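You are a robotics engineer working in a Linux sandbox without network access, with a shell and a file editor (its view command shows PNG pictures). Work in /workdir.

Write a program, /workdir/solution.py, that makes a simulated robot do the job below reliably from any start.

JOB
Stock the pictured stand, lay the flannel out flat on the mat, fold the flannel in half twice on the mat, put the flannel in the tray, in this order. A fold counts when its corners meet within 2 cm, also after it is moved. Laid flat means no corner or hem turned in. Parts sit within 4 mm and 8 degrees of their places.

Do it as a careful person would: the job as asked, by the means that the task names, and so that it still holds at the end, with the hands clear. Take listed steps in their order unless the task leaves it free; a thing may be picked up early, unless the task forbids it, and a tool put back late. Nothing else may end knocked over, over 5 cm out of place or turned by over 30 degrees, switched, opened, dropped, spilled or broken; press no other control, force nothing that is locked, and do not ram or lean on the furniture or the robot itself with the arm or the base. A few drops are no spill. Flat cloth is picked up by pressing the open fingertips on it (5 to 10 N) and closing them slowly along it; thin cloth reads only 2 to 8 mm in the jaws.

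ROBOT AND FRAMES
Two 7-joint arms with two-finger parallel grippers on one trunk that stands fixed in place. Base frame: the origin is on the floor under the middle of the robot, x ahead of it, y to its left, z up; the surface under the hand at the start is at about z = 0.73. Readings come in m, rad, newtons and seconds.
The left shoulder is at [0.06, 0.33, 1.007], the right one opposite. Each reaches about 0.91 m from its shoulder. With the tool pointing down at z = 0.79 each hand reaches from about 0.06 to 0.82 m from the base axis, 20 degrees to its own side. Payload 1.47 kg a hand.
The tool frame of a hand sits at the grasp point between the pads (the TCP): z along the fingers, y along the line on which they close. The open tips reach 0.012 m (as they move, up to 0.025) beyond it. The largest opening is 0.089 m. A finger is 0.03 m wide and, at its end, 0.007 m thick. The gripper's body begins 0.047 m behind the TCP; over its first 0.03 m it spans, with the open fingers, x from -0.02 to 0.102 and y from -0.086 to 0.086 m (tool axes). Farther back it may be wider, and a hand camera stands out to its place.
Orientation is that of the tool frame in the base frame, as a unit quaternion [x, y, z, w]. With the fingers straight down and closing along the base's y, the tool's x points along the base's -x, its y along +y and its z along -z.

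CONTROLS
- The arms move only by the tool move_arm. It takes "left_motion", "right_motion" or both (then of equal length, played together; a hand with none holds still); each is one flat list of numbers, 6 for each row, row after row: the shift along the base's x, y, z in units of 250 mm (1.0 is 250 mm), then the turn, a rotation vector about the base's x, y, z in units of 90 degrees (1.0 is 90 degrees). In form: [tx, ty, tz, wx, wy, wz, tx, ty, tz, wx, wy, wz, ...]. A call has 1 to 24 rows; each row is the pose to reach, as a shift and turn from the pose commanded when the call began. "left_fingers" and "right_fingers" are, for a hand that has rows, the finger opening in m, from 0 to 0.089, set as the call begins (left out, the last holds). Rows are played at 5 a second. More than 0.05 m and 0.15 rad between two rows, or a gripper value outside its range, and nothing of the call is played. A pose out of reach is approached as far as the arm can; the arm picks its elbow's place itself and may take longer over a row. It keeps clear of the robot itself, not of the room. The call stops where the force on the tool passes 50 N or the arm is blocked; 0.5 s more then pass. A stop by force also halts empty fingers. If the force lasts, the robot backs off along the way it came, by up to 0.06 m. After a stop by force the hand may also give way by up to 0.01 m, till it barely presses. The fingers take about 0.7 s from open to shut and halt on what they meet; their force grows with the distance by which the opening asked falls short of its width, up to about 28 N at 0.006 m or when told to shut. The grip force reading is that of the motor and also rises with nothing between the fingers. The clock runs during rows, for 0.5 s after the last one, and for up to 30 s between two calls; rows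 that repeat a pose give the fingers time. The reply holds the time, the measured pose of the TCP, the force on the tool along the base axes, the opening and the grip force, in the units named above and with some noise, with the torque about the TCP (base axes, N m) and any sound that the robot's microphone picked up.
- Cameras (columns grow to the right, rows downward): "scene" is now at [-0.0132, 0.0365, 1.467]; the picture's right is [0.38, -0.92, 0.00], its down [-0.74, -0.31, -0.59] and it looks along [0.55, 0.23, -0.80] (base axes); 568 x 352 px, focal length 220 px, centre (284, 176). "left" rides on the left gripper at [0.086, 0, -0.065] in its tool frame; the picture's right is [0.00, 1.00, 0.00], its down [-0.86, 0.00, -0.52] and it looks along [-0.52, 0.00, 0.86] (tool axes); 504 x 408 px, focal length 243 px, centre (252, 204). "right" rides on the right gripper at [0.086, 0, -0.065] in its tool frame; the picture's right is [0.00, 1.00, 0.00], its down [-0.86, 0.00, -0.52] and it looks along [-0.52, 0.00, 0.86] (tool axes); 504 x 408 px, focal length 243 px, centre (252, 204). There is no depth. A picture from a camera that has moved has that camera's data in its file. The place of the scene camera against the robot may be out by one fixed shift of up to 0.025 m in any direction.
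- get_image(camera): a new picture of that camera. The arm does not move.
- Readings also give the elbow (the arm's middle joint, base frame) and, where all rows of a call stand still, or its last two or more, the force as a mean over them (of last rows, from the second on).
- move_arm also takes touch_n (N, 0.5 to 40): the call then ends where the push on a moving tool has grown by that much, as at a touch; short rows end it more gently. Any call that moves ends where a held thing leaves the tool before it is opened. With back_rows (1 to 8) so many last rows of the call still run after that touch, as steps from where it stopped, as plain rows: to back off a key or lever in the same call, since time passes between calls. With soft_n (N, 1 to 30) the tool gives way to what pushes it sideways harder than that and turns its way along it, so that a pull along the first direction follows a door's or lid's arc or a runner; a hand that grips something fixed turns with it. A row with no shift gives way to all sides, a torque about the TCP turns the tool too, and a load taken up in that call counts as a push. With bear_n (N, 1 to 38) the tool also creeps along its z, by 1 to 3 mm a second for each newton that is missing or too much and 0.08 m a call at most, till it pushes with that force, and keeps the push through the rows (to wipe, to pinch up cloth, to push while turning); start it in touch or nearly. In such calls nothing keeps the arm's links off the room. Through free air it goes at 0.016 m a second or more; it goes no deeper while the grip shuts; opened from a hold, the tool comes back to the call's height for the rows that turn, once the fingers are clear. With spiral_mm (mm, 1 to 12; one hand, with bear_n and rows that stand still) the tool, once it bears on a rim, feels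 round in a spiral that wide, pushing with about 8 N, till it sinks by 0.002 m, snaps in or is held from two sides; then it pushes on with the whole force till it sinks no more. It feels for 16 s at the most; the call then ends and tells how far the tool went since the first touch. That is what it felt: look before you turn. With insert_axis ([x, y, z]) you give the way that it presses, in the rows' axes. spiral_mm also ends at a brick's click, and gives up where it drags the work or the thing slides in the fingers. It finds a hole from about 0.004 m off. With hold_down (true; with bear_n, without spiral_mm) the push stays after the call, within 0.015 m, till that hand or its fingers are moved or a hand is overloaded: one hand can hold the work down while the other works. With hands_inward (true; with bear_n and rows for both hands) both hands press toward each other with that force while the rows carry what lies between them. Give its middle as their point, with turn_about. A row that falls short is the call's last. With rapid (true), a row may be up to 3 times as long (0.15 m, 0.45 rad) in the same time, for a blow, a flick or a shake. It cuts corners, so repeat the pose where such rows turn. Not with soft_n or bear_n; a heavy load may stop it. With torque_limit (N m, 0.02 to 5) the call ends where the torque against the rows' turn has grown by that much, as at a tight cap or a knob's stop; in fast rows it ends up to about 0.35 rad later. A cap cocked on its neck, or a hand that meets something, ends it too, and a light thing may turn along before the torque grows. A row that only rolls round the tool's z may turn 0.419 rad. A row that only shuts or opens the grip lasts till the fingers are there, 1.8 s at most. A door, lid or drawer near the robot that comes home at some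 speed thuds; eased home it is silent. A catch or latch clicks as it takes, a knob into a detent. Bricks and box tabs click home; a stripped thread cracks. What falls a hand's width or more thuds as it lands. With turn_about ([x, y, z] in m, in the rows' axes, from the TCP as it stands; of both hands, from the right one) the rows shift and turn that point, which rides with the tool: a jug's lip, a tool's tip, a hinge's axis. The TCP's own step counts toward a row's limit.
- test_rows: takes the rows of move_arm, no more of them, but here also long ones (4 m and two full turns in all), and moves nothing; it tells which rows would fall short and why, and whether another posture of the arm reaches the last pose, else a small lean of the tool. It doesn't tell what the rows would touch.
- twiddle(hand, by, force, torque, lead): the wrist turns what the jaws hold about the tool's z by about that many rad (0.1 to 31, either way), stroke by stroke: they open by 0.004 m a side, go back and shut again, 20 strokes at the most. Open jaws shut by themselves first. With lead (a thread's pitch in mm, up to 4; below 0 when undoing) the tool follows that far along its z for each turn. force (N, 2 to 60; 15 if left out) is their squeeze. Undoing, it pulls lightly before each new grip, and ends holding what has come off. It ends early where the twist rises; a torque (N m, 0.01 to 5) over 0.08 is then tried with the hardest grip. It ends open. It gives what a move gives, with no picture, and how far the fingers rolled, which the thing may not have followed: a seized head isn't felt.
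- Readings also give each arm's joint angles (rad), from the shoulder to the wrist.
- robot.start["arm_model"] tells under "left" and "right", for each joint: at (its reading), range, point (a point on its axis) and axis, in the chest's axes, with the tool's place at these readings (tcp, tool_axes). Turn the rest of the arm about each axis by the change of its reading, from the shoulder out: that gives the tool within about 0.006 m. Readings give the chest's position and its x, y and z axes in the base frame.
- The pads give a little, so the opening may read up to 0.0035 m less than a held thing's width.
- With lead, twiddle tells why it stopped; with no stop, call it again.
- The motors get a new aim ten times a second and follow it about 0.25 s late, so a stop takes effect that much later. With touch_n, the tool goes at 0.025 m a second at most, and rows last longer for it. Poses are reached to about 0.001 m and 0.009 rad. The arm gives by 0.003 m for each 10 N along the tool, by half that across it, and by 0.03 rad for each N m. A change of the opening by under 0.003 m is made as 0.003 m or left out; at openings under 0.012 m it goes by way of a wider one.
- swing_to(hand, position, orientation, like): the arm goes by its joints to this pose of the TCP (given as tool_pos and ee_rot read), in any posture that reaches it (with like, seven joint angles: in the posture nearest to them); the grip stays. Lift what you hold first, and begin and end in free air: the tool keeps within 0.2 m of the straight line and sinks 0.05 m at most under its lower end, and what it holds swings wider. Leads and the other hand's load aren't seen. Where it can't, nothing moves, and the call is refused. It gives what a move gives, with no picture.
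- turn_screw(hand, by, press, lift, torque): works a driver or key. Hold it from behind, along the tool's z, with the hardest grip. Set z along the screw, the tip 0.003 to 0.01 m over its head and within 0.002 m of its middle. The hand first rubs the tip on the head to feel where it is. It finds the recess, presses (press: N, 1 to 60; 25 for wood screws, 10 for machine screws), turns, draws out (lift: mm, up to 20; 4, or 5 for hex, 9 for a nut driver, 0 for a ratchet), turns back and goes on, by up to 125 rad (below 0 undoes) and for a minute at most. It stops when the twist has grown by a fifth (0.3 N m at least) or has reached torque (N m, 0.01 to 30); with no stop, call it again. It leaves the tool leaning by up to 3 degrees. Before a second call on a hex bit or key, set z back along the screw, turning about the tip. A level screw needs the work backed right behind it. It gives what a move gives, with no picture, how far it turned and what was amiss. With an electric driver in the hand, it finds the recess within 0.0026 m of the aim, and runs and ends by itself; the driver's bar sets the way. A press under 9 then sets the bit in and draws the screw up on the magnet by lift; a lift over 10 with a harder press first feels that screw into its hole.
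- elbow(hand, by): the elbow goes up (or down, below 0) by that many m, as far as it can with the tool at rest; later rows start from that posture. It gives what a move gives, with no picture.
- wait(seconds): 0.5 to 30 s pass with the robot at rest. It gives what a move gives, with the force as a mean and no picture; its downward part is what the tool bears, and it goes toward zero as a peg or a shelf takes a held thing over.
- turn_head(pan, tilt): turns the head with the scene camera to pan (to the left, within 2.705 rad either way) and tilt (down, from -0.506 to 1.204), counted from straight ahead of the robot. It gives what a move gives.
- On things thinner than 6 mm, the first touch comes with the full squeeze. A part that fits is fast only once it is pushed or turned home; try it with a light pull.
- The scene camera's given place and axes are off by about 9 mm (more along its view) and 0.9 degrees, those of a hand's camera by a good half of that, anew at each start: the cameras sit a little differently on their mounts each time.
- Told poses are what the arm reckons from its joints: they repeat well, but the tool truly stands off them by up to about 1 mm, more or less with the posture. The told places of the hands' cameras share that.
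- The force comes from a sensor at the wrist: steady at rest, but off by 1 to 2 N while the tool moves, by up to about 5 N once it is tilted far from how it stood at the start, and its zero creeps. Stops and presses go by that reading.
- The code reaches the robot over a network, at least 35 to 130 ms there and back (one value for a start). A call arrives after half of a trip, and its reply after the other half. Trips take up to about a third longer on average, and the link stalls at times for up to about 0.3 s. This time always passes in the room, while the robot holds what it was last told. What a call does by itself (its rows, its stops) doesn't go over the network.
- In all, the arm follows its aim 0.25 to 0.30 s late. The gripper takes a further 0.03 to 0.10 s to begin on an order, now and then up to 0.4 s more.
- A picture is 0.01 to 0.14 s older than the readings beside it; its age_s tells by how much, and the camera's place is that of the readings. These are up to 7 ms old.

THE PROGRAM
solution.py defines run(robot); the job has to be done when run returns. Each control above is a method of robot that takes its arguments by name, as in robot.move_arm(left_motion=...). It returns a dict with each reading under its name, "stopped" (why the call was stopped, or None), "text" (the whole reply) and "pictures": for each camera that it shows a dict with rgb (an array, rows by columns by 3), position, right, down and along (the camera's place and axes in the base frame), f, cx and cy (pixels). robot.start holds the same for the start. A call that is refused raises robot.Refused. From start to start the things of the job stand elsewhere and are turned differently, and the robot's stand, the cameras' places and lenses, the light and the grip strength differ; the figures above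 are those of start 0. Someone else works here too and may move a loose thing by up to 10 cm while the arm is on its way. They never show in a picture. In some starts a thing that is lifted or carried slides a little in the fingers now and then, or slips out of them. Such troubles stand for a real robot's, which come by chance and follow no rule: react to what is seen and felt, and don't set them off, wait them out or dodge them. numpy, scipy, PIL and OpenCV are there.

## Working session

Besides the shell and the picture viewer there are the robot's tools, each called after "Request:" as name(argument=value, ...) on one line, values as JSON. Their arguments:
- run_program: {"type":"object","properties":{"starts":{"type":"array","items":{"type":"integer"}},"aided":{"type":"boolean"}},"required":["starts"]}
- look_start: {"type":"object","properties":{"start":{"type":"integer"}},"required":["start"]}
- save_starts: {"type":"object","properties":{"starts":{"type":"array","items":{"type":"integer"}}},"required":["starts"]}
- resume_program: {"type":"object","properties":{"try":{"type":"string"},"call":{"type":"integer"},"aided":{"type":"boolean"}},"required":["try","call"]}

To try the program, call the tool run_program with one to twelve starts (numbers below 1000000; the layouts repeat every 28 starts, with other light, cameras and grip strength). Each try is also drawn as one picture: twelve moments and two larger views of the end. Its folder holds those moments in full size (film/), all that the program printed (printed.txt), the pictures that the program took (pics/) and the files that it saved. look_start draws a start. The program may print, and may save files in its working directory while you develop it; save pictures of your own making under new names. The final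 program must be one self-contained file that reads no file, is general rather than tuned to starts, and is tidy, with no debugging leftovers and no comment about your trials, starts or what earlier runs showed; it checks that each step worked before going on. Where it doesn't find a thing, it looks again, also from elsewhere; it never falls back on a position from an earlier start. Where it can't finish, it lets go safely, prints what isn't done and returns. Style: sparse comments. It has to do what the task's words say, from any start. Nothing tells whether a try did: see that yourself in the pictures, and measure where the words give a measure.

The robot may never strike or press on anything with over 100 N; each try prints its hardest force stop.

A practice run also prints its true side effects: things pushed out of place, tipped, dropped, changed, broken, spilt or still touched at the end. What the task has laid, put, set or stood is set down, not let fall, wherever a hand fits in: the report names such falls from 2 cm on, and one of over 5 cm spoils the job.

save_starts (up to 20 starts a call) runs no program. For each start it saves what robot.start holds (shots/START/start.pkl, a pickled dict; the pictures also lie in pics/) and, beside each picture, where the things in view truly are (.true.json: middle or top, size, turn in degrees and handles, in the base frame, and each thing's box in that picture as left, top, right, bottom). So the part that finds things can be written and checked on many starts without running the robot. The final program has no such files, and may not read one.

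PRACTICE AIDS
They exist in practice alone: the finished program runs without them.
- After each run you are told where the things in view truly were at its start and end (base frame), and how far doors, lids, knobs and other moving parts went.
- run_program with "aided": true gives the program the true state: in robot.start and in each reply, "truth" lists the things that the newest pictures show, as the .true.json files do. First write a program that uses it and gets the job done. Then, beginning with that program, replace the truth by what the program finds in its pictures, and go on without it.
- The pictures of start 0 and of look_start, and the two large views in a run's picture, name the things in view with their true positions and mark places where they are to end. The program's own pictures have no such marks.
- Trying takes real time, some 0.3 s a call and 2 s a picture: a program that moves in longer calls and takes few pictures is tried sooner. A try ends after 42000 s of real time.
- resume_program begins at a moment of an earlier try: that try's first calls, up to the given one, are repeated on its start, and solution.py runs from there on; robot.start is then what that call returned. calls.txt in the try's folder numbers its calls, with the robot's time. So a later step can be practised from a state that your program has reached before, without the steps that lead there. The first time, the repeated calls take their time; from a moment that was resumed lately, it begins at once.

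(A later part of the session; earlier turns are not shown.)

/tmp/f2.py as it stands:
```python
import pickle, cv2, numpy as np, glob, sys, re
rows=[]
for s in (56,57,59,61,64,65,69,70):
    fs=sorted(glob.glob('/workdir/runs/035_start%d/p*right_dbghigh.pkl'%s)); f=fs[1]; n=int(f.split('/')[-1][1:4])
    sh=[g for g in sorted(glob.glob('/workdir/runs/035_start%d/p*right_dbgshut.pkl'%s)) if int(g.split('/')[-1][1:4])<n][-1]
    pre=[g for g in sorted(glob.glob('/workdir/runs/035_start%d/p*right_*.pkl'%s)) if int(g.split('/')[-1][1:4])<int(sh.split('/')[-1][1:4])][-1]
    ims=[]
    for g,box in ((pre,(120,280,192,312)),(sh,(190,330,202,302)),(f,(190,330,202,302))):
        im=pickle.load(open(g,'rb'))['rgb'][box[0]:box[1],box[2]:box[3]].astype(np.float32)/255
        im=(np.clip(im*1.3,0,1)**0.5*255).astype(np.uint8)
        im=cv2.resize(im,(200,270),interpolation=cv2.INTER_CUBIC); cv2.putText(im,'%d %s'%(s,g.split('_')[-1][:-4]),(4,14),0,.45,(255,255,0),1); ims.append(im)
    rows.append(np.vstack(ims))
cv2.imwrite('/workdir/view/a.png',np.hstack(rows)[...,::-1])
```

```bash
cd /workdir; cat dev/t_choose.py dev/t_plan.py dev/t_block.py dev/lib.py dev/curl.py; ls runs | tail -30; ls runs/048_start333 | head -40
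```

```text
import sys; sys.path.insert(0,'/workdir/dev')
from t_cloth import *
import builtins
def bench_at(run, upto):
    T = layout(int(run.split('start')[1]))
    for f in sorted(glob.glob(run + '/p*.pkl')):
        if f <= upto: T.update(pickle.load(open(f, 'rb'))['truth'])
    b = bench_of(int(run.split('start')[1])); b.wall = b[MAT].p[1] + .6
    tr = T['tray']; b.note(Thing(TRAY, vec(tr.get('centre', tr.get('top'))[:2], .741), turned(np.radians(tr['yaw']))))
    if 'leaflet' in T: L = th(LEAFLET, T['leaflet'], 90); b.note(Thing(LEAFLET, L.p, turned(wrap(L.yaw, 0, PI))))
    b.note(th(STAND, T['polishing stand']))
    return b
if __name__ == '__main__':
  for run in sys.argv[1:]:
    run = '/workdir/runs/' + run; print('==', run)
    for v in views_of(run, 'p*view_of.pkl'):
        if 'look' in v.file: continue
        by = pickle.load(open(v.file, 'rb'))['by']
        if by[1] not in ('run', '_run'): continue
        b = bench_at(run, v.file); f = Folder(b); o = Outline(v, b[MAT].p[:2], .9, .002)
        if not o.whole: continue
        logs = []; f.fold.__func__.__globals__['dbg'] = lambda *a: logs.append(a)
        f.take_both = lambda *a: False
        if o.unevenness() < .016:
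            f.first_fold(o); print(v.file[-24:], 'fold', logs[-1][1], logs[-1][3], 'leaflet front %.3f' % b[LEAFLET].point([-.0965, 0, 0])[0])
        elif abs(o.area / SIDE ** 2 - .52) > .02:
            f.choose(o, f.spot(PI, SIDE, SIDE, .08)); print(v.file[-24:], '%.2f' % (o.area / SIDE ** 2), logs[-1][0], logs[-1][1] and [(p[0], p[1].round(2).tolist(), float(p[2])) for p in logs[-1][1]])
import sys; sys.path.insert(0,'/workdir/dev')
from t_cloth import *
import builtins, lib
class Box:
    def __init__(s, m, yaw, l, w): s.middle=m; s.box = s.corners = np.array([m+turned(yaw).apply([x*l/2,y*w/2,0])[:2] for x,y in ((-1,1),(-1,-1),(1,-1),(1,1))])
    def nearest(s, a, b): return a
def cleared(s):
    b=bench_of(s); b.wall=b[MAT].p[1]+.6; c=Clearer(b)
    tray=b[TRAY]; g=c.tray_goal(tray)
    if g: b.note(g)
    L=b[LEAFLET]; L=b.note(Thing(LEAFLET,L.p,turned(wrap(L.yaw,0,PI))))
    if b[MAT].inset(footprint(L)).max()>.003:
        turn=np.clip(-L.yaw,-.3,.3); b.note(shifted(L,.039*heading(L.yaw+turn/2),turn))
    st=b[STAND]; intr=b[MAT].inset(st.hull()).max()
    if intr>.02: b.note(shifted(st,(0,intr),0))
    return b
if __name__=='__main__':
  for s in map(int, sys.argv[1:] or range(28)):
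    b=cleared(s); t0=time.time(); out=['%2d'%s]
    f=Folder(b); spot=f.spot(PI,SIDE,SIDE,.08); t1=time.time()-t0; m,psi=spot.middle,angle_of(-spot.way); o=Box(m,psi,SIDE,SIDE); C=o.box
    out.append('%s %.2f in %.3f r%.2f'%(np.round(m,2),psi,b[MAT].inset(C).min(),spot.run_up))
    pair={'left':Pinch.across('left',C[0],unit(C[1]-C[0]),heading(psi),HEM,0),'right':Pinch.across('right',C[1],unit(C[0]-C[1]),heading(psi),HEM,0)}
    r,cost=f.routes(f.laying(pair,spot,.311),heading(psi)); out.append('lay %.2f'%cost)
    f.take_both=lambda *a: False; logs=[]
    f.fold.__func__.__globals__['dbg']=lambda *a: logs.append(a)
    b.park=lambda h:0; b.travel=lambda *a,**k:False
    def rep(n): _,cost,sp,ps=logs[-1]; out.append('%s %.2f %s r%.2f'%(n,cost,sp.middle.round(2),sp.run_up)); return sp.middle,sp.way
    f.first_fold(o); mid,way=rep('f1'); f.second_fold(Box(mid,wrap(angle_of(way)+PI/2,0,PI),SIDE,SIDE/2)); mid,way=rep('f2')
    Clearer.find_tray=lambda self: self.bench[TRAY]
    f.stow(Box(mid,wrap(angle_of(way),0,PI),SIDE/2,SIDE/2)); rep('st')
    builtins.print(' | '.join(out),'%.1f %.0fs'%(t1,time.time()-t0),flush=True)
import sys; sys.path.insert(0,'/workdir/dev')
from lib import *
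vs=[v for v in views_of('runs/048_start321','p*_left_view_of.pkl') if 150<int(v.file.split('/p')[-1][:3])<245]
print(vs[0].truth['buffing block'])
T=vs[0].truth['buffing block']; c=np.array(T['centre'])
ims=[]
for pair in (vs[0:2],vs[5:7],vs[10:12]):
    t0=time.time(); f=find_part(BLOCK,pair,c,0.34); print('find',f.score,tilt_deg(f),(f.p-c)*1000,time.time()-t0)
    colours=[likeness(BLOCK,v) for v in pair]; spot=middle_of(pair,colours,c,0.036); print('spot',(spot-c)*1000)
    level,propped=attitudes(BLOCK,0.45)
    fl=[fit(settled(BLOCK,rot,spot,TABLE),pair,(8,6,4,3,2),RESTING) for rot in level]
    fl.sort(key=lambda t:-t.score); print([(round(t.score,2),round(tilt_deg(t)),((t.p-c)*1000).round().tolist()) for t in fl[:4]])
    fr=[fit(t,pair,(6,4,3,2,2,1.5)) for t in fl if 80<tilt_deg(t)<100]; b=best_of(fr); print('free',b.score,tilt_deg(b),(b.p-c)*1000, b.axis, b.rot.apply([1,0,0]))
    ims+=[overlay(v,[b],45,4) for v in pair]
show(ims,6,0.7)
"""Loads src/*.py into this namespace for offline work."""
import glob, pickle, sys, time
for _f in sorted(glob.glob('/workdir/src/*.py')):
    exec(compile(open(_f).read(), _f, 'exec'))
np.set_printoptions(precision=4, suppress=True, linewidth=200)
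from PIL import Image
sys.path.insert(0, '/workdir/dev')
from mont import mont
def load(pattern):
    return [dict(pickle.load(open(f, 'rb')), file=f) for f in sorted(glob.glob(pattern))]
def show(ims, cols, scale=1.0, labels=None, out='/workdir/view/a.png'):
    mont([Image.fromarray(np.ascontiguousarray(i)) for i in ims], out, cols, scale, labels or [''] * len(ims))
NAMES = {'stand': 'polishing stand', 'tin': 'wax tin', 'lid': 'wax tin lid', 'block': 'buffing block', 'rouge': 'rouge bar', 'board': 'polishing board'}
def overlay(view, things, half=60, zoom=3, centre=None, ):
    c = view.project(things[0].p if centre is None else centre).round()
    im = cv2.resize(cv2.getRectSubPix(view.rgb, (2 * half + 1, 2 * half + 1), tuple(c)), None, fx=zoom, fy=zoom, interpolation=cv2.INTER_CUBIC)
    for t in things:
        for q in t.edges_in(view)[1]:
            q = (q - c + half + .5) * zoom - .5
            cv2.circle(im, (int(round(q[0] * 8)), int(round(q[1] * 8))), 8, (0, 255, 255), -1, cv2.LINE_AA, 3)
    return im
def tilt_deg(t): return np.degrees(np.arccos(np.clip(t.axis[2], -1, 1)))
def yaw_deg(t): return np.degrees(angle_of(t.rot.apply([1, 0, 0])))
def layout(s):
    import json
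    T = {}
    for f in glob.glob('/workdir/shots/%d/**/*.true.json' % (s % 28), recursive=True):
        t = json.load(open(f)); t = t if isinstance(t, list) else t.get('things', t)
        T.update({x['name']: x for x in t})
    return T
def against_truth(t): return ""
import re
def mount_of(run):
    t = open(run + '/log.txt').read()
    return [np.array(eval(x)) for x in re.findall(r"array\((\[[^]]*\])\)", t[t.index('wall'):].split('\n')[0])]
def views_of(run, pattern):
    m = mount_of(run); out = []
    for p in load(run + '/' + pattern):
        h = 'right' if '_right_' in p['file'] else 'left'
        v = View(p, m[h == 'right'], p['state'][h + '_finger_gap']); v.truth = p['truth']; v.state = p['state']; v.file = p['file']
        v.pose = Pose.of(p['state'][h + '_tool_pos'], Rot.from_quat(p['state'][h + '_ee_rot']), 0); out.append(v)
    return out
def true_thing(shape, truth):
    t = truth[NAMES[shape.name]]
    return Thing(shape, t['centre'], turned(np.radians(t['yaw']))), t['tilt']
def cloth_truth(): return ''
def corner_truth(p): return ''
def dbg(*a): pass
def dbg_look(*a): pass
"""curl.py run...: corner heights before/after each laying of an open cloth"""
import sys,re,numpy as np
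def own(l): return np.array([[int(x) for x in c.split(',')] for c in re.search(r'own ((?:-?\d+,-?\d+,-?\d+ ?){4})',l).group(1).split()])
def sense(c): return np.sign(sum(c[k,0]*c[(k+1)%4,1]-c[k,1]*c[(k+1)%4,0] for k in range(4)))
H=[];T=[]
for r in sys.argv[1:]:
    L=open('/workdir/runs/%s/log.txt'%r).read().split('\n'); last=before=None; held={}; ob=0
    for l in L:
        if l.startswith('outline') and 'own' in l: last=own(l); o=float(re.search(r'open ([\d.]+)',l).group(1))
        if l.startswith('near'): m=re.search(r'c(\d)\[',l); cur=(l.split()[1][0],int(m.group(1)))
        if l.startswith('pinch True') and len(re.findall(r'0\.\d+',l))==1 and 'cur' in dir(): held[cur[1]]=(cur[0],float(re.findall(r'0\.\d+',l)[0])*1000)
        if l.startswith('STEP'):
            if 'flat' in l and before is not None and o>0.93 and len(held)==2:
                flip=sense(before)!=sense(last)
                for k in range(4):
                    (H if k in held else T).append((r[-3:],k,int(before[k,2]),int(last[k,2]),'flip' if flip else 'same',ob,held.get(k,('R' if last[k,1]<last[:,1].mean() else 'L',0))))
            before=last; ob=o; held={}
for name,A in (('held',H),('trailing',T)):
    for f in ('same','flip'):
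        print(name,f,' '.join('c%d%s:%d>%d'%(a[1],a[6][0],a[2],a[3]) for a in sorted(A,key=lambda a:a[2]) if a[4]==f and a[5]>0.8))
    print(name,'from heap',' '.join('c%d:%d'%(a[1],a[3]) for a in A if a[5]<=0.8))
041_start7
042_start7
043_start7
044_start7
045_start280
045_start283
045_start287
045_start290
045_start291
045_start293
045_start294
045_start298
045_start299
045_start301
045_start304
045_start307
046_start283
047_start283
048_start310
048_start318
048_start319
048_start320
048_start321
048_start324
048_start325
048_start327
048_start330
048_start331
048_start333
048_start335
calls.txt
film
film.png
log.txt
p003_left_survey.pkl
p004_right_survey.pkl
p006_left_survey.pkl
p007_right_survey.pkl
p009_left_survey.pkl
p010_right_survey.pkl
p012_left_survey.pkl
p013_right_survey.pkl
p015_left_survey.pkl
p016_right_survey.pkl
p020_left_view_of.pkl
p023_left_view_of.pkl
p026_left_view_of.pkl
p029_left_view_of.pkl
p032_left_view_of.pkl
p035_left_view_of.pkl
p038_left_take.pkl
p051_left_view_of.pkl
p054_left_view_of.pkl
p057_left_view_of.pkl
p060_left_view_of.pkl
p063_left_take.pkl
p071_left_hover.pkl
p077_left_line_up.pkl
p081_left_insert.pkl
p084_left_view_of.pkl
p087_left_view_of.pkl
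p090_left_take.pkl
p098_left_hover.pkl
p104_left_line_up.pkl
p108_left_insert.pkl
p117_left_view_of.pkl
p120_left_view_of.pkl
p123_left_take.pkl
p131_left_hover.pkl
p137_left_line_up.pkl
```

```bash
cd /workdir; cat dev/hist.py dev/f2.py; python3 dev/hist.py $(cd runs; ls -d 048_*) | cut -c1-420
```

```text
"""hist.py run...: one line per step: what was held, result"""
import sys,re
for r in sys.argv[1:]:
    print('==',r); held=[]; gaps=[]; out=''
    for l in open('/workdir/runs/%s/log.txt'%r):
        if l.startswith('near'): last=l.split()[1][0]+':'+re.search(r'c\d\[.*',l).group(0).replace(' ','')
        elif l.startswith('choose'): held.append('%s/%s'%(l.split()[1],''.join('FR'['False' in x] for x in re.findall(r'(True|False)',l)))); last=''
        elif l.startswith('pinch'): held.append((globals().get('last') or '')+' g'+','.join('%.1f'%(1000*float(x)) for x in re.findall(r'0\.\d+',l))); last=''
        elif l.startswith('stretched'): held.append('s%.0f'%(1000*float(l.split()[2])))
        elif l.startswith('outline'):
            m=re.search(r'uneven ([\d.]+).*open ([\d.]+) top [\d.]+ (.*)own (.*)',l)
            out='u%.0f o%s %sz%s'%(float(m.group(1)),m.group(2),m.group(3),[int(c.split(',')[2]) for c in m.group(4).split()]) if m else l[:40].strip()
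        elif l.startswith('STEP'): print(' ',' '.join(held),'=>',out,l.split('->')[1].strip()); held=[]
        elif l.startswith(('!!','The ','Neither')): held.append('['+l.strip()[:50]+']')
"""f2.py run...: how the corners move during the second fold's pinches"""
import sys,re,numpy as np
def own(l): return np.array([[int(x) for x in c.split(',')] for c in re.search(r'own ((?:-?\d+,-?\d+,-?\d+ ?){4})',l).group(1).split()])
for r in sys.argv[1:]:
    L=open('/workdir/runs/%s/log.txt'%r).read().split('\n'); last=before=flat=None; rows=[]
    for l in L:
        if l.startswith('outline') and 'own' in l: last=own(l); size=re.search(r'\[(.*?)\]',l).group(1)
        if l.startswith(('shut','undone','high','down')) and 'own' in l: rows.append((l.split()[0],own(l)))
        if l.startswith('pinch'): rows.append((l.split()[2][2]+' g'+','.join('%.1f'%(1000*float(x)) for x in re.findall(r'0\.\d+',l)),None))
        if l.startswith('STEP'):
            if 'once' in l: flat=before
            if 'again' in l or 'tray' in l:
                o=np.argsort(flat[:,1]); T=sorted(o[:2],key=lambda k:flat[k,0]); B=sorted(o[2:],key=lambda k:flat[k,0])
                order=[T[1],B[1],B[0],T[0]]
                def rel(c): m=c[order].mean(0); return 'dx%s dy%s z%s'%tuple(str([int(v) for v in x]).replace(' ','') for x in (c[order,0]-m[0],c[order,1]-m[1],c[order,2]))
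            if 'again' in l:
                u=(before[T[1]]+before[B[1]]-before[T[0]]-before[B[0]])[:2]; u=u/np.linalg.norm(u); s=''
                for tag,c in rows:
                    if c is None: s+=' '+tag
                    elif tag in('shut','undone'): d=(c-before)[:,:2]@u; s+=' | %s T%d,%d B%d,%d'%(tag[0],d[T[0]],-d[T[1]],d[B[0]],-d[B[1]])
                    elif tag=='high': s+='\n      hang z%s'%c[order,2].tolist()
                print(r[-3:],s,' => ',rel(last),'%.0fx%.0f'%tuple(1000*float(x) for x in size.split()))
            if 'tray' in l: print('      tray',rel(last),'%.0fx%.0f'%tuple(1000*float(x) for x in size.split()))
            before=last; rows=[]
== 048_start310
  [!! 152 ['release', 'set_down'] ['left hand out of ] [!! 154 ['travel', 'unwind'] ['left hand out of rea] 3.59/RF r:c0[13,8,3] g1.6 l:c3[1,-1,1] g0.0 l:c3[1,0,1] g0.0 l:c3[1,2,1] g2.9 s304 => u57 o0.83  z[1, 1, 11, 1] 0 t=509
  1.32/FF l:c2[-1,6,11] g2.9 r:c1[-1,15,1] g9.1 s305 => u14 o0.99  z[1, 1, 14, 1] 0 t=588
  2.66/FF r:c2[7,-4,14] g2.9 l:c3[-1,0,1] g2.9 s312 => u13 o0.98  z[3, 1, 2, 1] 0 t=663
  2.23/FF l:c0[0,0,3] g0.0 l:c0[0,0,1] g0.8 l:c0[3,1,8] g1.6 r:c1[1,2,1] g2.1 s319 => u271 o0.41  z[20, 17, 1, 1] 0 t=782
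  3.72/FF [!! 524 ['raise_elbow', 'hover'] ['right hand out o] r:c2[5,67,1] g3.9 l:c0[-7,-77,22] g3.9 s319 => u145 o0.58  z[4, 1, 19, 13] 0 t=863
  3.57/FF [!! 569 ['raise_elbow', 'hover'] ['right hand out o] r:c2[7,8,19] g30.4 l:c1[-18,15,1] g2.9 s303 => u22 o0.94  z[6, 18, 3, 14] 0 t=931
  0.37/FF l:c0[-1,-2,6] g2.9 r:c3[-2,-9,14] g5.2 s310 => u7 o0.96  z[3, 1, 7, 1] 1 t=1011
  [!! 664 ['raise_elbow', 'hover'] ['right hand out o]  g2.1,2.9 => u177 o0.48 PAIRS 11 25 z[7, 20, 26, 3] 2 t=1061
== 048_start318
  6.39/ l:c1[-36,66,1] g3.6 => u211 o0.39  z[-14, 1, 1, 2] 0 t=341
  2.81/RF r:c1[-33,72,1] g2.8 l:c2[-6,55,1] g2.8 s205 => u114 o0.7  z[1, 15, 3, 1] 0 t=423
  5.05/FF l:c2[65,-2,3] g12.0 r:c1[69,-8,14] g2.4 s233 => u91 o0.71  z[1, 12, 3, 1] 0 t=488
  5.13/ l:c3[-1,-1,1] g2.8 => u97 o0.76  z[1, 12, 3, 1] 0 t=525
  1.68/FF r:c0[0,1,1] g2.8 l:c3[-2,-1,1] g2.8 s316 => u7 o1.0  z[11, 14, 2, 12] 1 t=607
   g2.8,2.8 => u173 o0.51 PAIRS 14 21 z[12, 15, 1, 1] 2 t=662
   g3.2  g4.4 => u246 o0.27 ALL 29 z[1, 19, 2, 1] 3 t=724
  [!! 472 ['raise_elbow', 'hover'] ['right hand out o]  g4.0,4.4 => u247 o0.26 ALL 32 z[5, 24, 8, 6] 4 t=782
== 048_start319
  5.73/ => u271 o0.19  z[15, 1, 1, 5] 0 t=335
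  5.66/ l:c0[14,5,15] g1.5 => u268 o0.2  z[7, 1, 1, 7] 0 t=369
  2.43/RF r:c0[2,0,7] g2.0 l:c3[-6,5,7] g4.0 s286 => u65 o0.82  z[10, 1, 1, 6] 0 t=440
  2.24/RF r:c0[6,0,10] g2.4 l:c3[-3,0,6] g2.9 s303 => u21 o0.95  z[5, 13, 1, 1] 0 t=509
  0.42/FF r:c0[0,-1,5] g2.0 l:c3[-1,-9,1] g2.9 s312 => u12 o0.97  z[7, 16, 1, 1] 1 t=573
   g2.9,2.4 => u172 o0.49 PAIRS 12 24 z[8, 18, 2, 6] 2 t=621
   g4.0  g4.0  g5.3 => u245 o0.27 ALL 38 z[1, 21, 3, 1] 0 t=702
  3.16/FF l:c3[-23,-145,1] g11.2 r:c3[-1,8,1] g3.3 s165 => u168 o0.51 PAIRS 10 16 z[1, 1, 8, 1] 0 t=780
  3.49/FF l:c0[0,-1,1] g2.9 r:c1[1,2,1] g2.9 s313 => u166 o0.52 PAIRS 21 27 z[6, 13, 1, 4] 0 t=851
  1.25/FF r:c1[-144,23,13] g2.4 l:c0[-148,5,6] g2.9 s318 => u156 o0.55 PAIRS 28 58 z[1, 1, 2, 1] 0 t=922
  1.74/FF l:c3[-2,0,1] g2.4 r:c2[-1,2,2] g2.9 s314 => u10 o0.99  z[2, 1, 9, 12] 1 t=997
   g2.9,2.4 => u169 o0.5 PAIRS 7 15 z[1, 3, 8, 1] 2 t=1050
== 048_start320
  2.69/FF r:c0[2,11,10] g3.1 l:c3[-4,0,2] g3.1 s295 => u123 o0.61  z[20, 9, 1, 4] 0 t=379
  2.25/FF r:c1[1,-4,9] g1.9 l:c2[-34,-3,1] g2.8 s308 => u39 o0.9  z[1, 30, 5, 11] 0 t=461
  2.84/FF r:c0[2,2,1] g2.8 l:c3[0,-4,11] g2.8 s306 => u8 o1.0  z[12, 2, 1, 2] 1 t=538
  [!! 345 ['raise_elbow', 'hover'] ['right hand out o]  g2.8,0.0  g1.5 => u184 o0.5 PAIRS 8 20 z[17, 4, 1, 9] 2 t=607
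  [!! 389 ['raise_elbow', 'hover'] ['right hand out o]  g4.0  g4.0  g5.9 => u247 o0.26 ALL 19 z[1, 15, 11, 1] 3 t=694
   g4.3,5.9 => u248 o0.26 ALL 16 z[5, 18, 17, 7] 4 t=760
== 048_start321
  [The stand is not fully stocked: the block was not ] 2.99/RF r:c0[13,-3,15] g1.6 [!! 291 ['raise_elbow', 'hover'] ['left hand out of] l:c3[0,-2,1] g2.9 s318 => u14 o0.97  z[1, 5, 1, 1] 0 t=474
  0.64/FF [!! 321 ['raise_elbow', 'hover'] ['left hand out of] l:c2[1,1,1] g2.9 r:c1[0,0,5] g2.9 s316 => u2 o0.98  z[1, 9, 12, 12] 1 t=548
   g2.9,2.4 => u169 o0.5 PAIRS 6 14 z[2, 12, 1, 1] 2 t=599
   g3.5  g2.4  g4.0  g4.0 => u190 o0.44 PAIRS 20 21 z[4, 12, 1, 1] 0 t=703
  3.26/FF l:c2[5,-157,1] g12.8 r:c2[1,1,1] g1.9 s140 => u175 o0.53  z[1, 9, 4, 1] 0 t=776
  1.48/FF r:c1[7,2,9] g2.9 [!! 532 ['raise_elbow', 'hover'] ['left hand out of] l:c0[-2,-1,1] g2.9 s319 => u28 o0.98  z[13, 17, 1, 1] 0 t=848
  1.31/FF l:c2[2,1,1] g2.9 r:c1[11,2,17] g2.4 s316 => u21 o1.0  z[1, 10, 13, 23] 0 t=922
  1.11/FF r:c0[-2,1,1] g2.9 l:c1[4,1,10] g2.9 s318 => u14 o1.0  z[1, 1, 8, 28] 0 t=997
  0.86/FF l:c2[1,-1,8] g1.6 r:c1[1,-1,1] g1.6 s318 => u11 o0.98  z[1, 7, 10, 27] 1 t=1062
== 048_start324
  2.09/RF r:c0[0,5,1] g2.3 l:c3[-11,-3,1] g3.2 s296 => u70 o0.83  z[1, 11, 1, -11] 0 t=319
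  1.16/FF l:c1[2,3,11] g2.7 r:c0[1,2,1] g2.7 s316 => u3 o1.0  z[10, 9, 1, 13] 1 t=387
   g2.7,2.7 => u171 o0.52 PAIRS 8 21 z[9, 1, 1, 15] 2 t=441
   g4.0  g4.4  g5.3 => u249 o0.26 ALL 22 z[1, 1, 2, 18] 3 t=522
   g4.8,6.3 => u248 o0.26 ALL 24 z[5, 7, 8, 22] 4 t=582
== 048_start325
  2.62/RF r:c0[-7,-13,6] g3.3 [!! 233 ['raise_elbow', 'hover'] ['left hand out of] l:c3[0,-1,1] g2.7 s308 => u14 o0.96  z[11, 5, 1, 1] 0 t=369
  0.83/FF l:c2[1,0,1] g2.7 r:c1[0,1,5] g2.4 s313 => outline 1.022 uneven -1.3 [0.341  0.3449 1 t=440
  [!! 305 ['raise_elbow', 'hover'] ['right hand out o]  g2.1,2.1 => u180 o0.5 PAIRS 29 37 z[7, 1, 1, 1] 2 t=491
   g2.7  g3.3  g4.5 => u248 o0.26 ALL 31 z[10, 1, 4, 3] 3 t=576
   g6.9,3.6 => u246 o0.27 ALL 28 z[14, 5, 9, 8] 0 t=633
  4.94/FF l:c3[13,-154,8] g4.5 [!! 453 ['raise_elbow', 'hover'] ['right hand out o] r:c2[1,-1,12] g3.9 s168 => u272 o0.19 ALL 65 z[21, 11, 9, 27] 0 t=715
  3.83/FF l:c3[-75,-87,27] g6.9 r:c2[-83,17,21] g3.9 => u240 o0.29  z[1, 1, 1, 1] 0 t=788
  5.80/FF l:c0[0,-1,1] g2.4 r:c1[-48,91,1] g3.3 s199 => u105 o0.68  z[17, 22, 4, 6] 0 t=856
  1.52/FF r:c0[7,-5,17] g3.6 l:c3[2,0,5] g3.3 s286 => u18 o0.97  z[14, 1, 1, 1] 0 t=931
  0.65/FF r:c1[0,0,1] g2.7 [!! 640 ['raise_elbow', 'hover'] ['left hand out of] l:c2[-1,4,1] g2.7 s315 => u8 o0.99  z[1, 14, 12, 8] 1 t=1010
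   g2.7,1.2  g2.7 => u176 o0.52 PAIRS 18 37 z[1, 14, 1, 1] 0 t=1077
== 048_start327
== 048_start330
  2.94/FF r:c0[2,6,4] g2.0 l:c3[1,-1,1] g2.7 s319 => u17 o0.97  z[1, 20, 1, 1] 0 t=401
  3.52/FF r:c0[2,3,1] g2.7 [!! 297 ['raise_elbow', 'hover'] ['left hand out of] l:c1[-2,20,20] g2.7 s297 => u8 o1.0  z[9, -5, 12, 14] 0 t=475
  0.25/FF l:c2[2,1,12] g2.7 r:c3[-1,-7,13] g2.7 s304 => u0 o0.99  z[1, 18, 9, 9] 1 t=546
  [!! 371 ['raise_elbow', 'hover'] ['left hand out of]  g3.2,2.7 => u167 o0.52 PAIRS 2 9 z[2, 1, 1, 9] 2 t=594
   g4.0  g4.0  g4.0  g4.5 => u249 o0.26 ALL 82 z[3, 2, 1, 1] 3 t=691
   g4.5,5.3 => u248 o0.26 ALL 14 z[8, 7, 7, 5] 4 t=748
== 048_start331
  [!! 111 ['travel', 'take'] ['left hand out of reach] 2.96/RF r:c0[11,6,15] g1.6 l:c3[-2,-1,1] g2.9 s317 => u11 o0.98  z[1, 10, 1, 1] 0 t=398
  0.50/FF l:c2[0,-1,1] g2.9 r:c1[1,0,9] g1.9 s316 => u10 o0.99  z[1, 1, 15, 5] 1 t=470
   g2.9,1.9 => u181 o0.51 PAIRS 12 15 z[3, 2, 1, 2] 2 t=518
   g2.4  g2.4  g2.4  g2.4 => u188 o0.46 PAIRS 32 44 z[1, 1, 1, 6] 0 t=621
  3.40/FF r:c2[0,1,1] g2.9 [!! 471 ['travel', 'hover'] ['stopped in row 6 (rig] => u190 o0.5 PAIRS 32 47 z[1, 1, 1, 6] 0 t=671
  2.86/FF l:c3[42,-142,6] g3.2 r:c2[44,-142,1] g2.9 s319 => u175 o0.5 PAIRS 6 10 z[2, 5, 1, 1] 0 t=747
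  1.51/FF l:c0[0,0,2] g2.9 r:c1[0,1,4] g2.4 s318 => u2 o0.98  z[10, 11, 1, 9] 1 t=818
  [!! 578 ['raise_elbow', 'hover'] ['right hand out o]  g2.9,2.9 => u167 o0.52 PAIRS 7 13 z[1, 13, 7, 1] 2 t=867
   g4.0  g6.7 => u248 o0.26 ALL 12 z[4, 1, 8, 4] 3 t=925
   g4.0,6.7 => u248 o0.26 ALL 9 z[7, 5, 14, 8] 4 t=986
== 048_start333
  5.33/ l:c3[0,2,7] g3.2 => u242 o0.28  z[10, 1, 1, 14] 0 t=308
  6.02/ l:c2[25,26,1] g5.1 => u194 o0.42  z[7, 1, 1, 14] 0 t=353
  5.37/ l:c3[1,4,14] g2.7 => u202 o0.46  z[10, 1, 1, 1] 0 t=384
  5.31/ l:c2[-9,32,1] g3.5 => u172 o0.51  z[8, 1, 1, 1] 0 t=428
  5.52/ l:c3[1,-1,1] g2.7 => u194 o0.5  z[7, 1, 1, 1] 0 t=464
  5.48/ l:c2[-8,23,1] g4.9 => u186 o0.52  z[12, 1, 1, 1] 0 t=502
  5.44/ l:c3[0,-1,1] g2.4 => u182 o0.51  z[12, 1, 1, 1] 0 t=534
  5.87/ l:c2[-24,19,1] g5.9 => u194 o0.52  z[13, 1, 1, 1] 0 t=575
  5.18/ l:c2[-10,28,1] g5.7 => u208 o0.52  z[11, 1, 1, 1] 0 t=620
  4.76/ l:c3[2,0,1] g2.7 => u190 o0.53  z[16, 1, 1, 1] 0 t=658
  5.40/ l:c2[-3,17,1] g5.7 => u194 o0.55  z[9, 1, 1, 3] 0 t=697
  5.58/ l:c3[1,-1,3] g2.7 => u186 o0.54  z[8, 1, 1, 1] 0 t=733
  5.99/ l:c2[-23,20,1] g5.1 => u204 o0.55  z[9, 1, 1, 2] 0 t=773
  5.87/ l:c2[-10,28,1] g4.1 => u236 o0.55  z[11, 1, 1, 2] 0 t=816
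  5.75/ l:c3[2,0,2] g2.7 => u191 o0.57  z[14, 1, 1, 1] 0 t=852
  5.61/ l:c2[-19,24,1] g4.3 => u231 o0.58  z[8, 1, 1, 1] 0 t=892
  5.71/ l:c3[1,0,1] g2.4 => u186 o0.57  z[14, 1, 1, 1] 0 t=925
  5.55/ l:c2[-23,21,1] g4.1 => u196 o0.58  z[10, 1, 1, 1] 0 t=973
  5.68/ l:c3[1,1,1] g2.7 => u170 o0.56  z[9, 1, 1, 1] 0 t=1010
  5.57/ l:c2[-21,23,1] g3.5 => u221 o0.55  z[7, 1, 1, 1] 0 t=1049
  5.80/ l:c2[-12,28,1] g4.1 => u169 o0.61  z[1, 1, 3, 1] 0 t=1091
== 048_start335
  2.43/FF r:c2[1,4,1] g3.1 [!! 249 ['raise_elbow', 'hover'] ['left hand out of] l:c3[-63,25,1] g1.9 s180 => u152 o0.53  z[1, 5, 11, 1] 0 t=391
  2.56/FF l:c0[-1,-2,1] g2.8 r:c1[11,77,6] g2.5 s241 => u87 o0.75  z[8, 1, 21, 2] 0 t=464
  1.55/FF r:c0[6,1,8] g2.8 l:c3[-3,-1,2] g2.8 s318 => u7 o0.98  z[1, 1, 11, 1] 1 t=534
  [!! 364 ['raise_elbow', 'hover'] ['left hand out of]  g2.5,2.8 => u170 o0.52 PAIRS 10 18 z[3, 5, 6, 3] 2 t=583
   g3.1  g4.0  g4.0  g4.3 => u243 o0.28 ALL 56 z[1, 8, 6, 1] 0 t=689
  3.94/FF l:c3[-22,-137,1] g2.5 r:c3[6,1,1] g8.4 s165 => u224 o0.33 PAIRS 21 22 z[7, 19, 22, 21] 0 t=761
  2.75/RF [!! 520 ['raise_elbow', 'hover'] ['right hand out o] r:c0[0,-4,7] g3.1 l:c3[33,-13,21] g3.1 s310 => u217 o0.35 PAIRS 15 54 z[4, 19, 36, 19] 0 t=848
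  4.45/RF r:c0[6,-3,4] g3.1 l:c2[-135,99,35] g3.1 s245 => u213 o0.36 PAIRS 25 40 z[9, 1, 6, 1] 0 t=922
  3.01/RF r:c0[1,3,9] g2.8 l:c1[-19,7,1] g2.8 s285 => u22 o0.94  z[4, 23, 27, 2] 0 t=994
  0.65/FF [!! 656 ['raise_elbow', 'hover'] ['left hand out of] l:c2[0,5,27] g2.8 r:c3[0,-1,2] g2.8 s317 => u17 o0.97  z[2, 1, 3, 14] 0 t=1070
```

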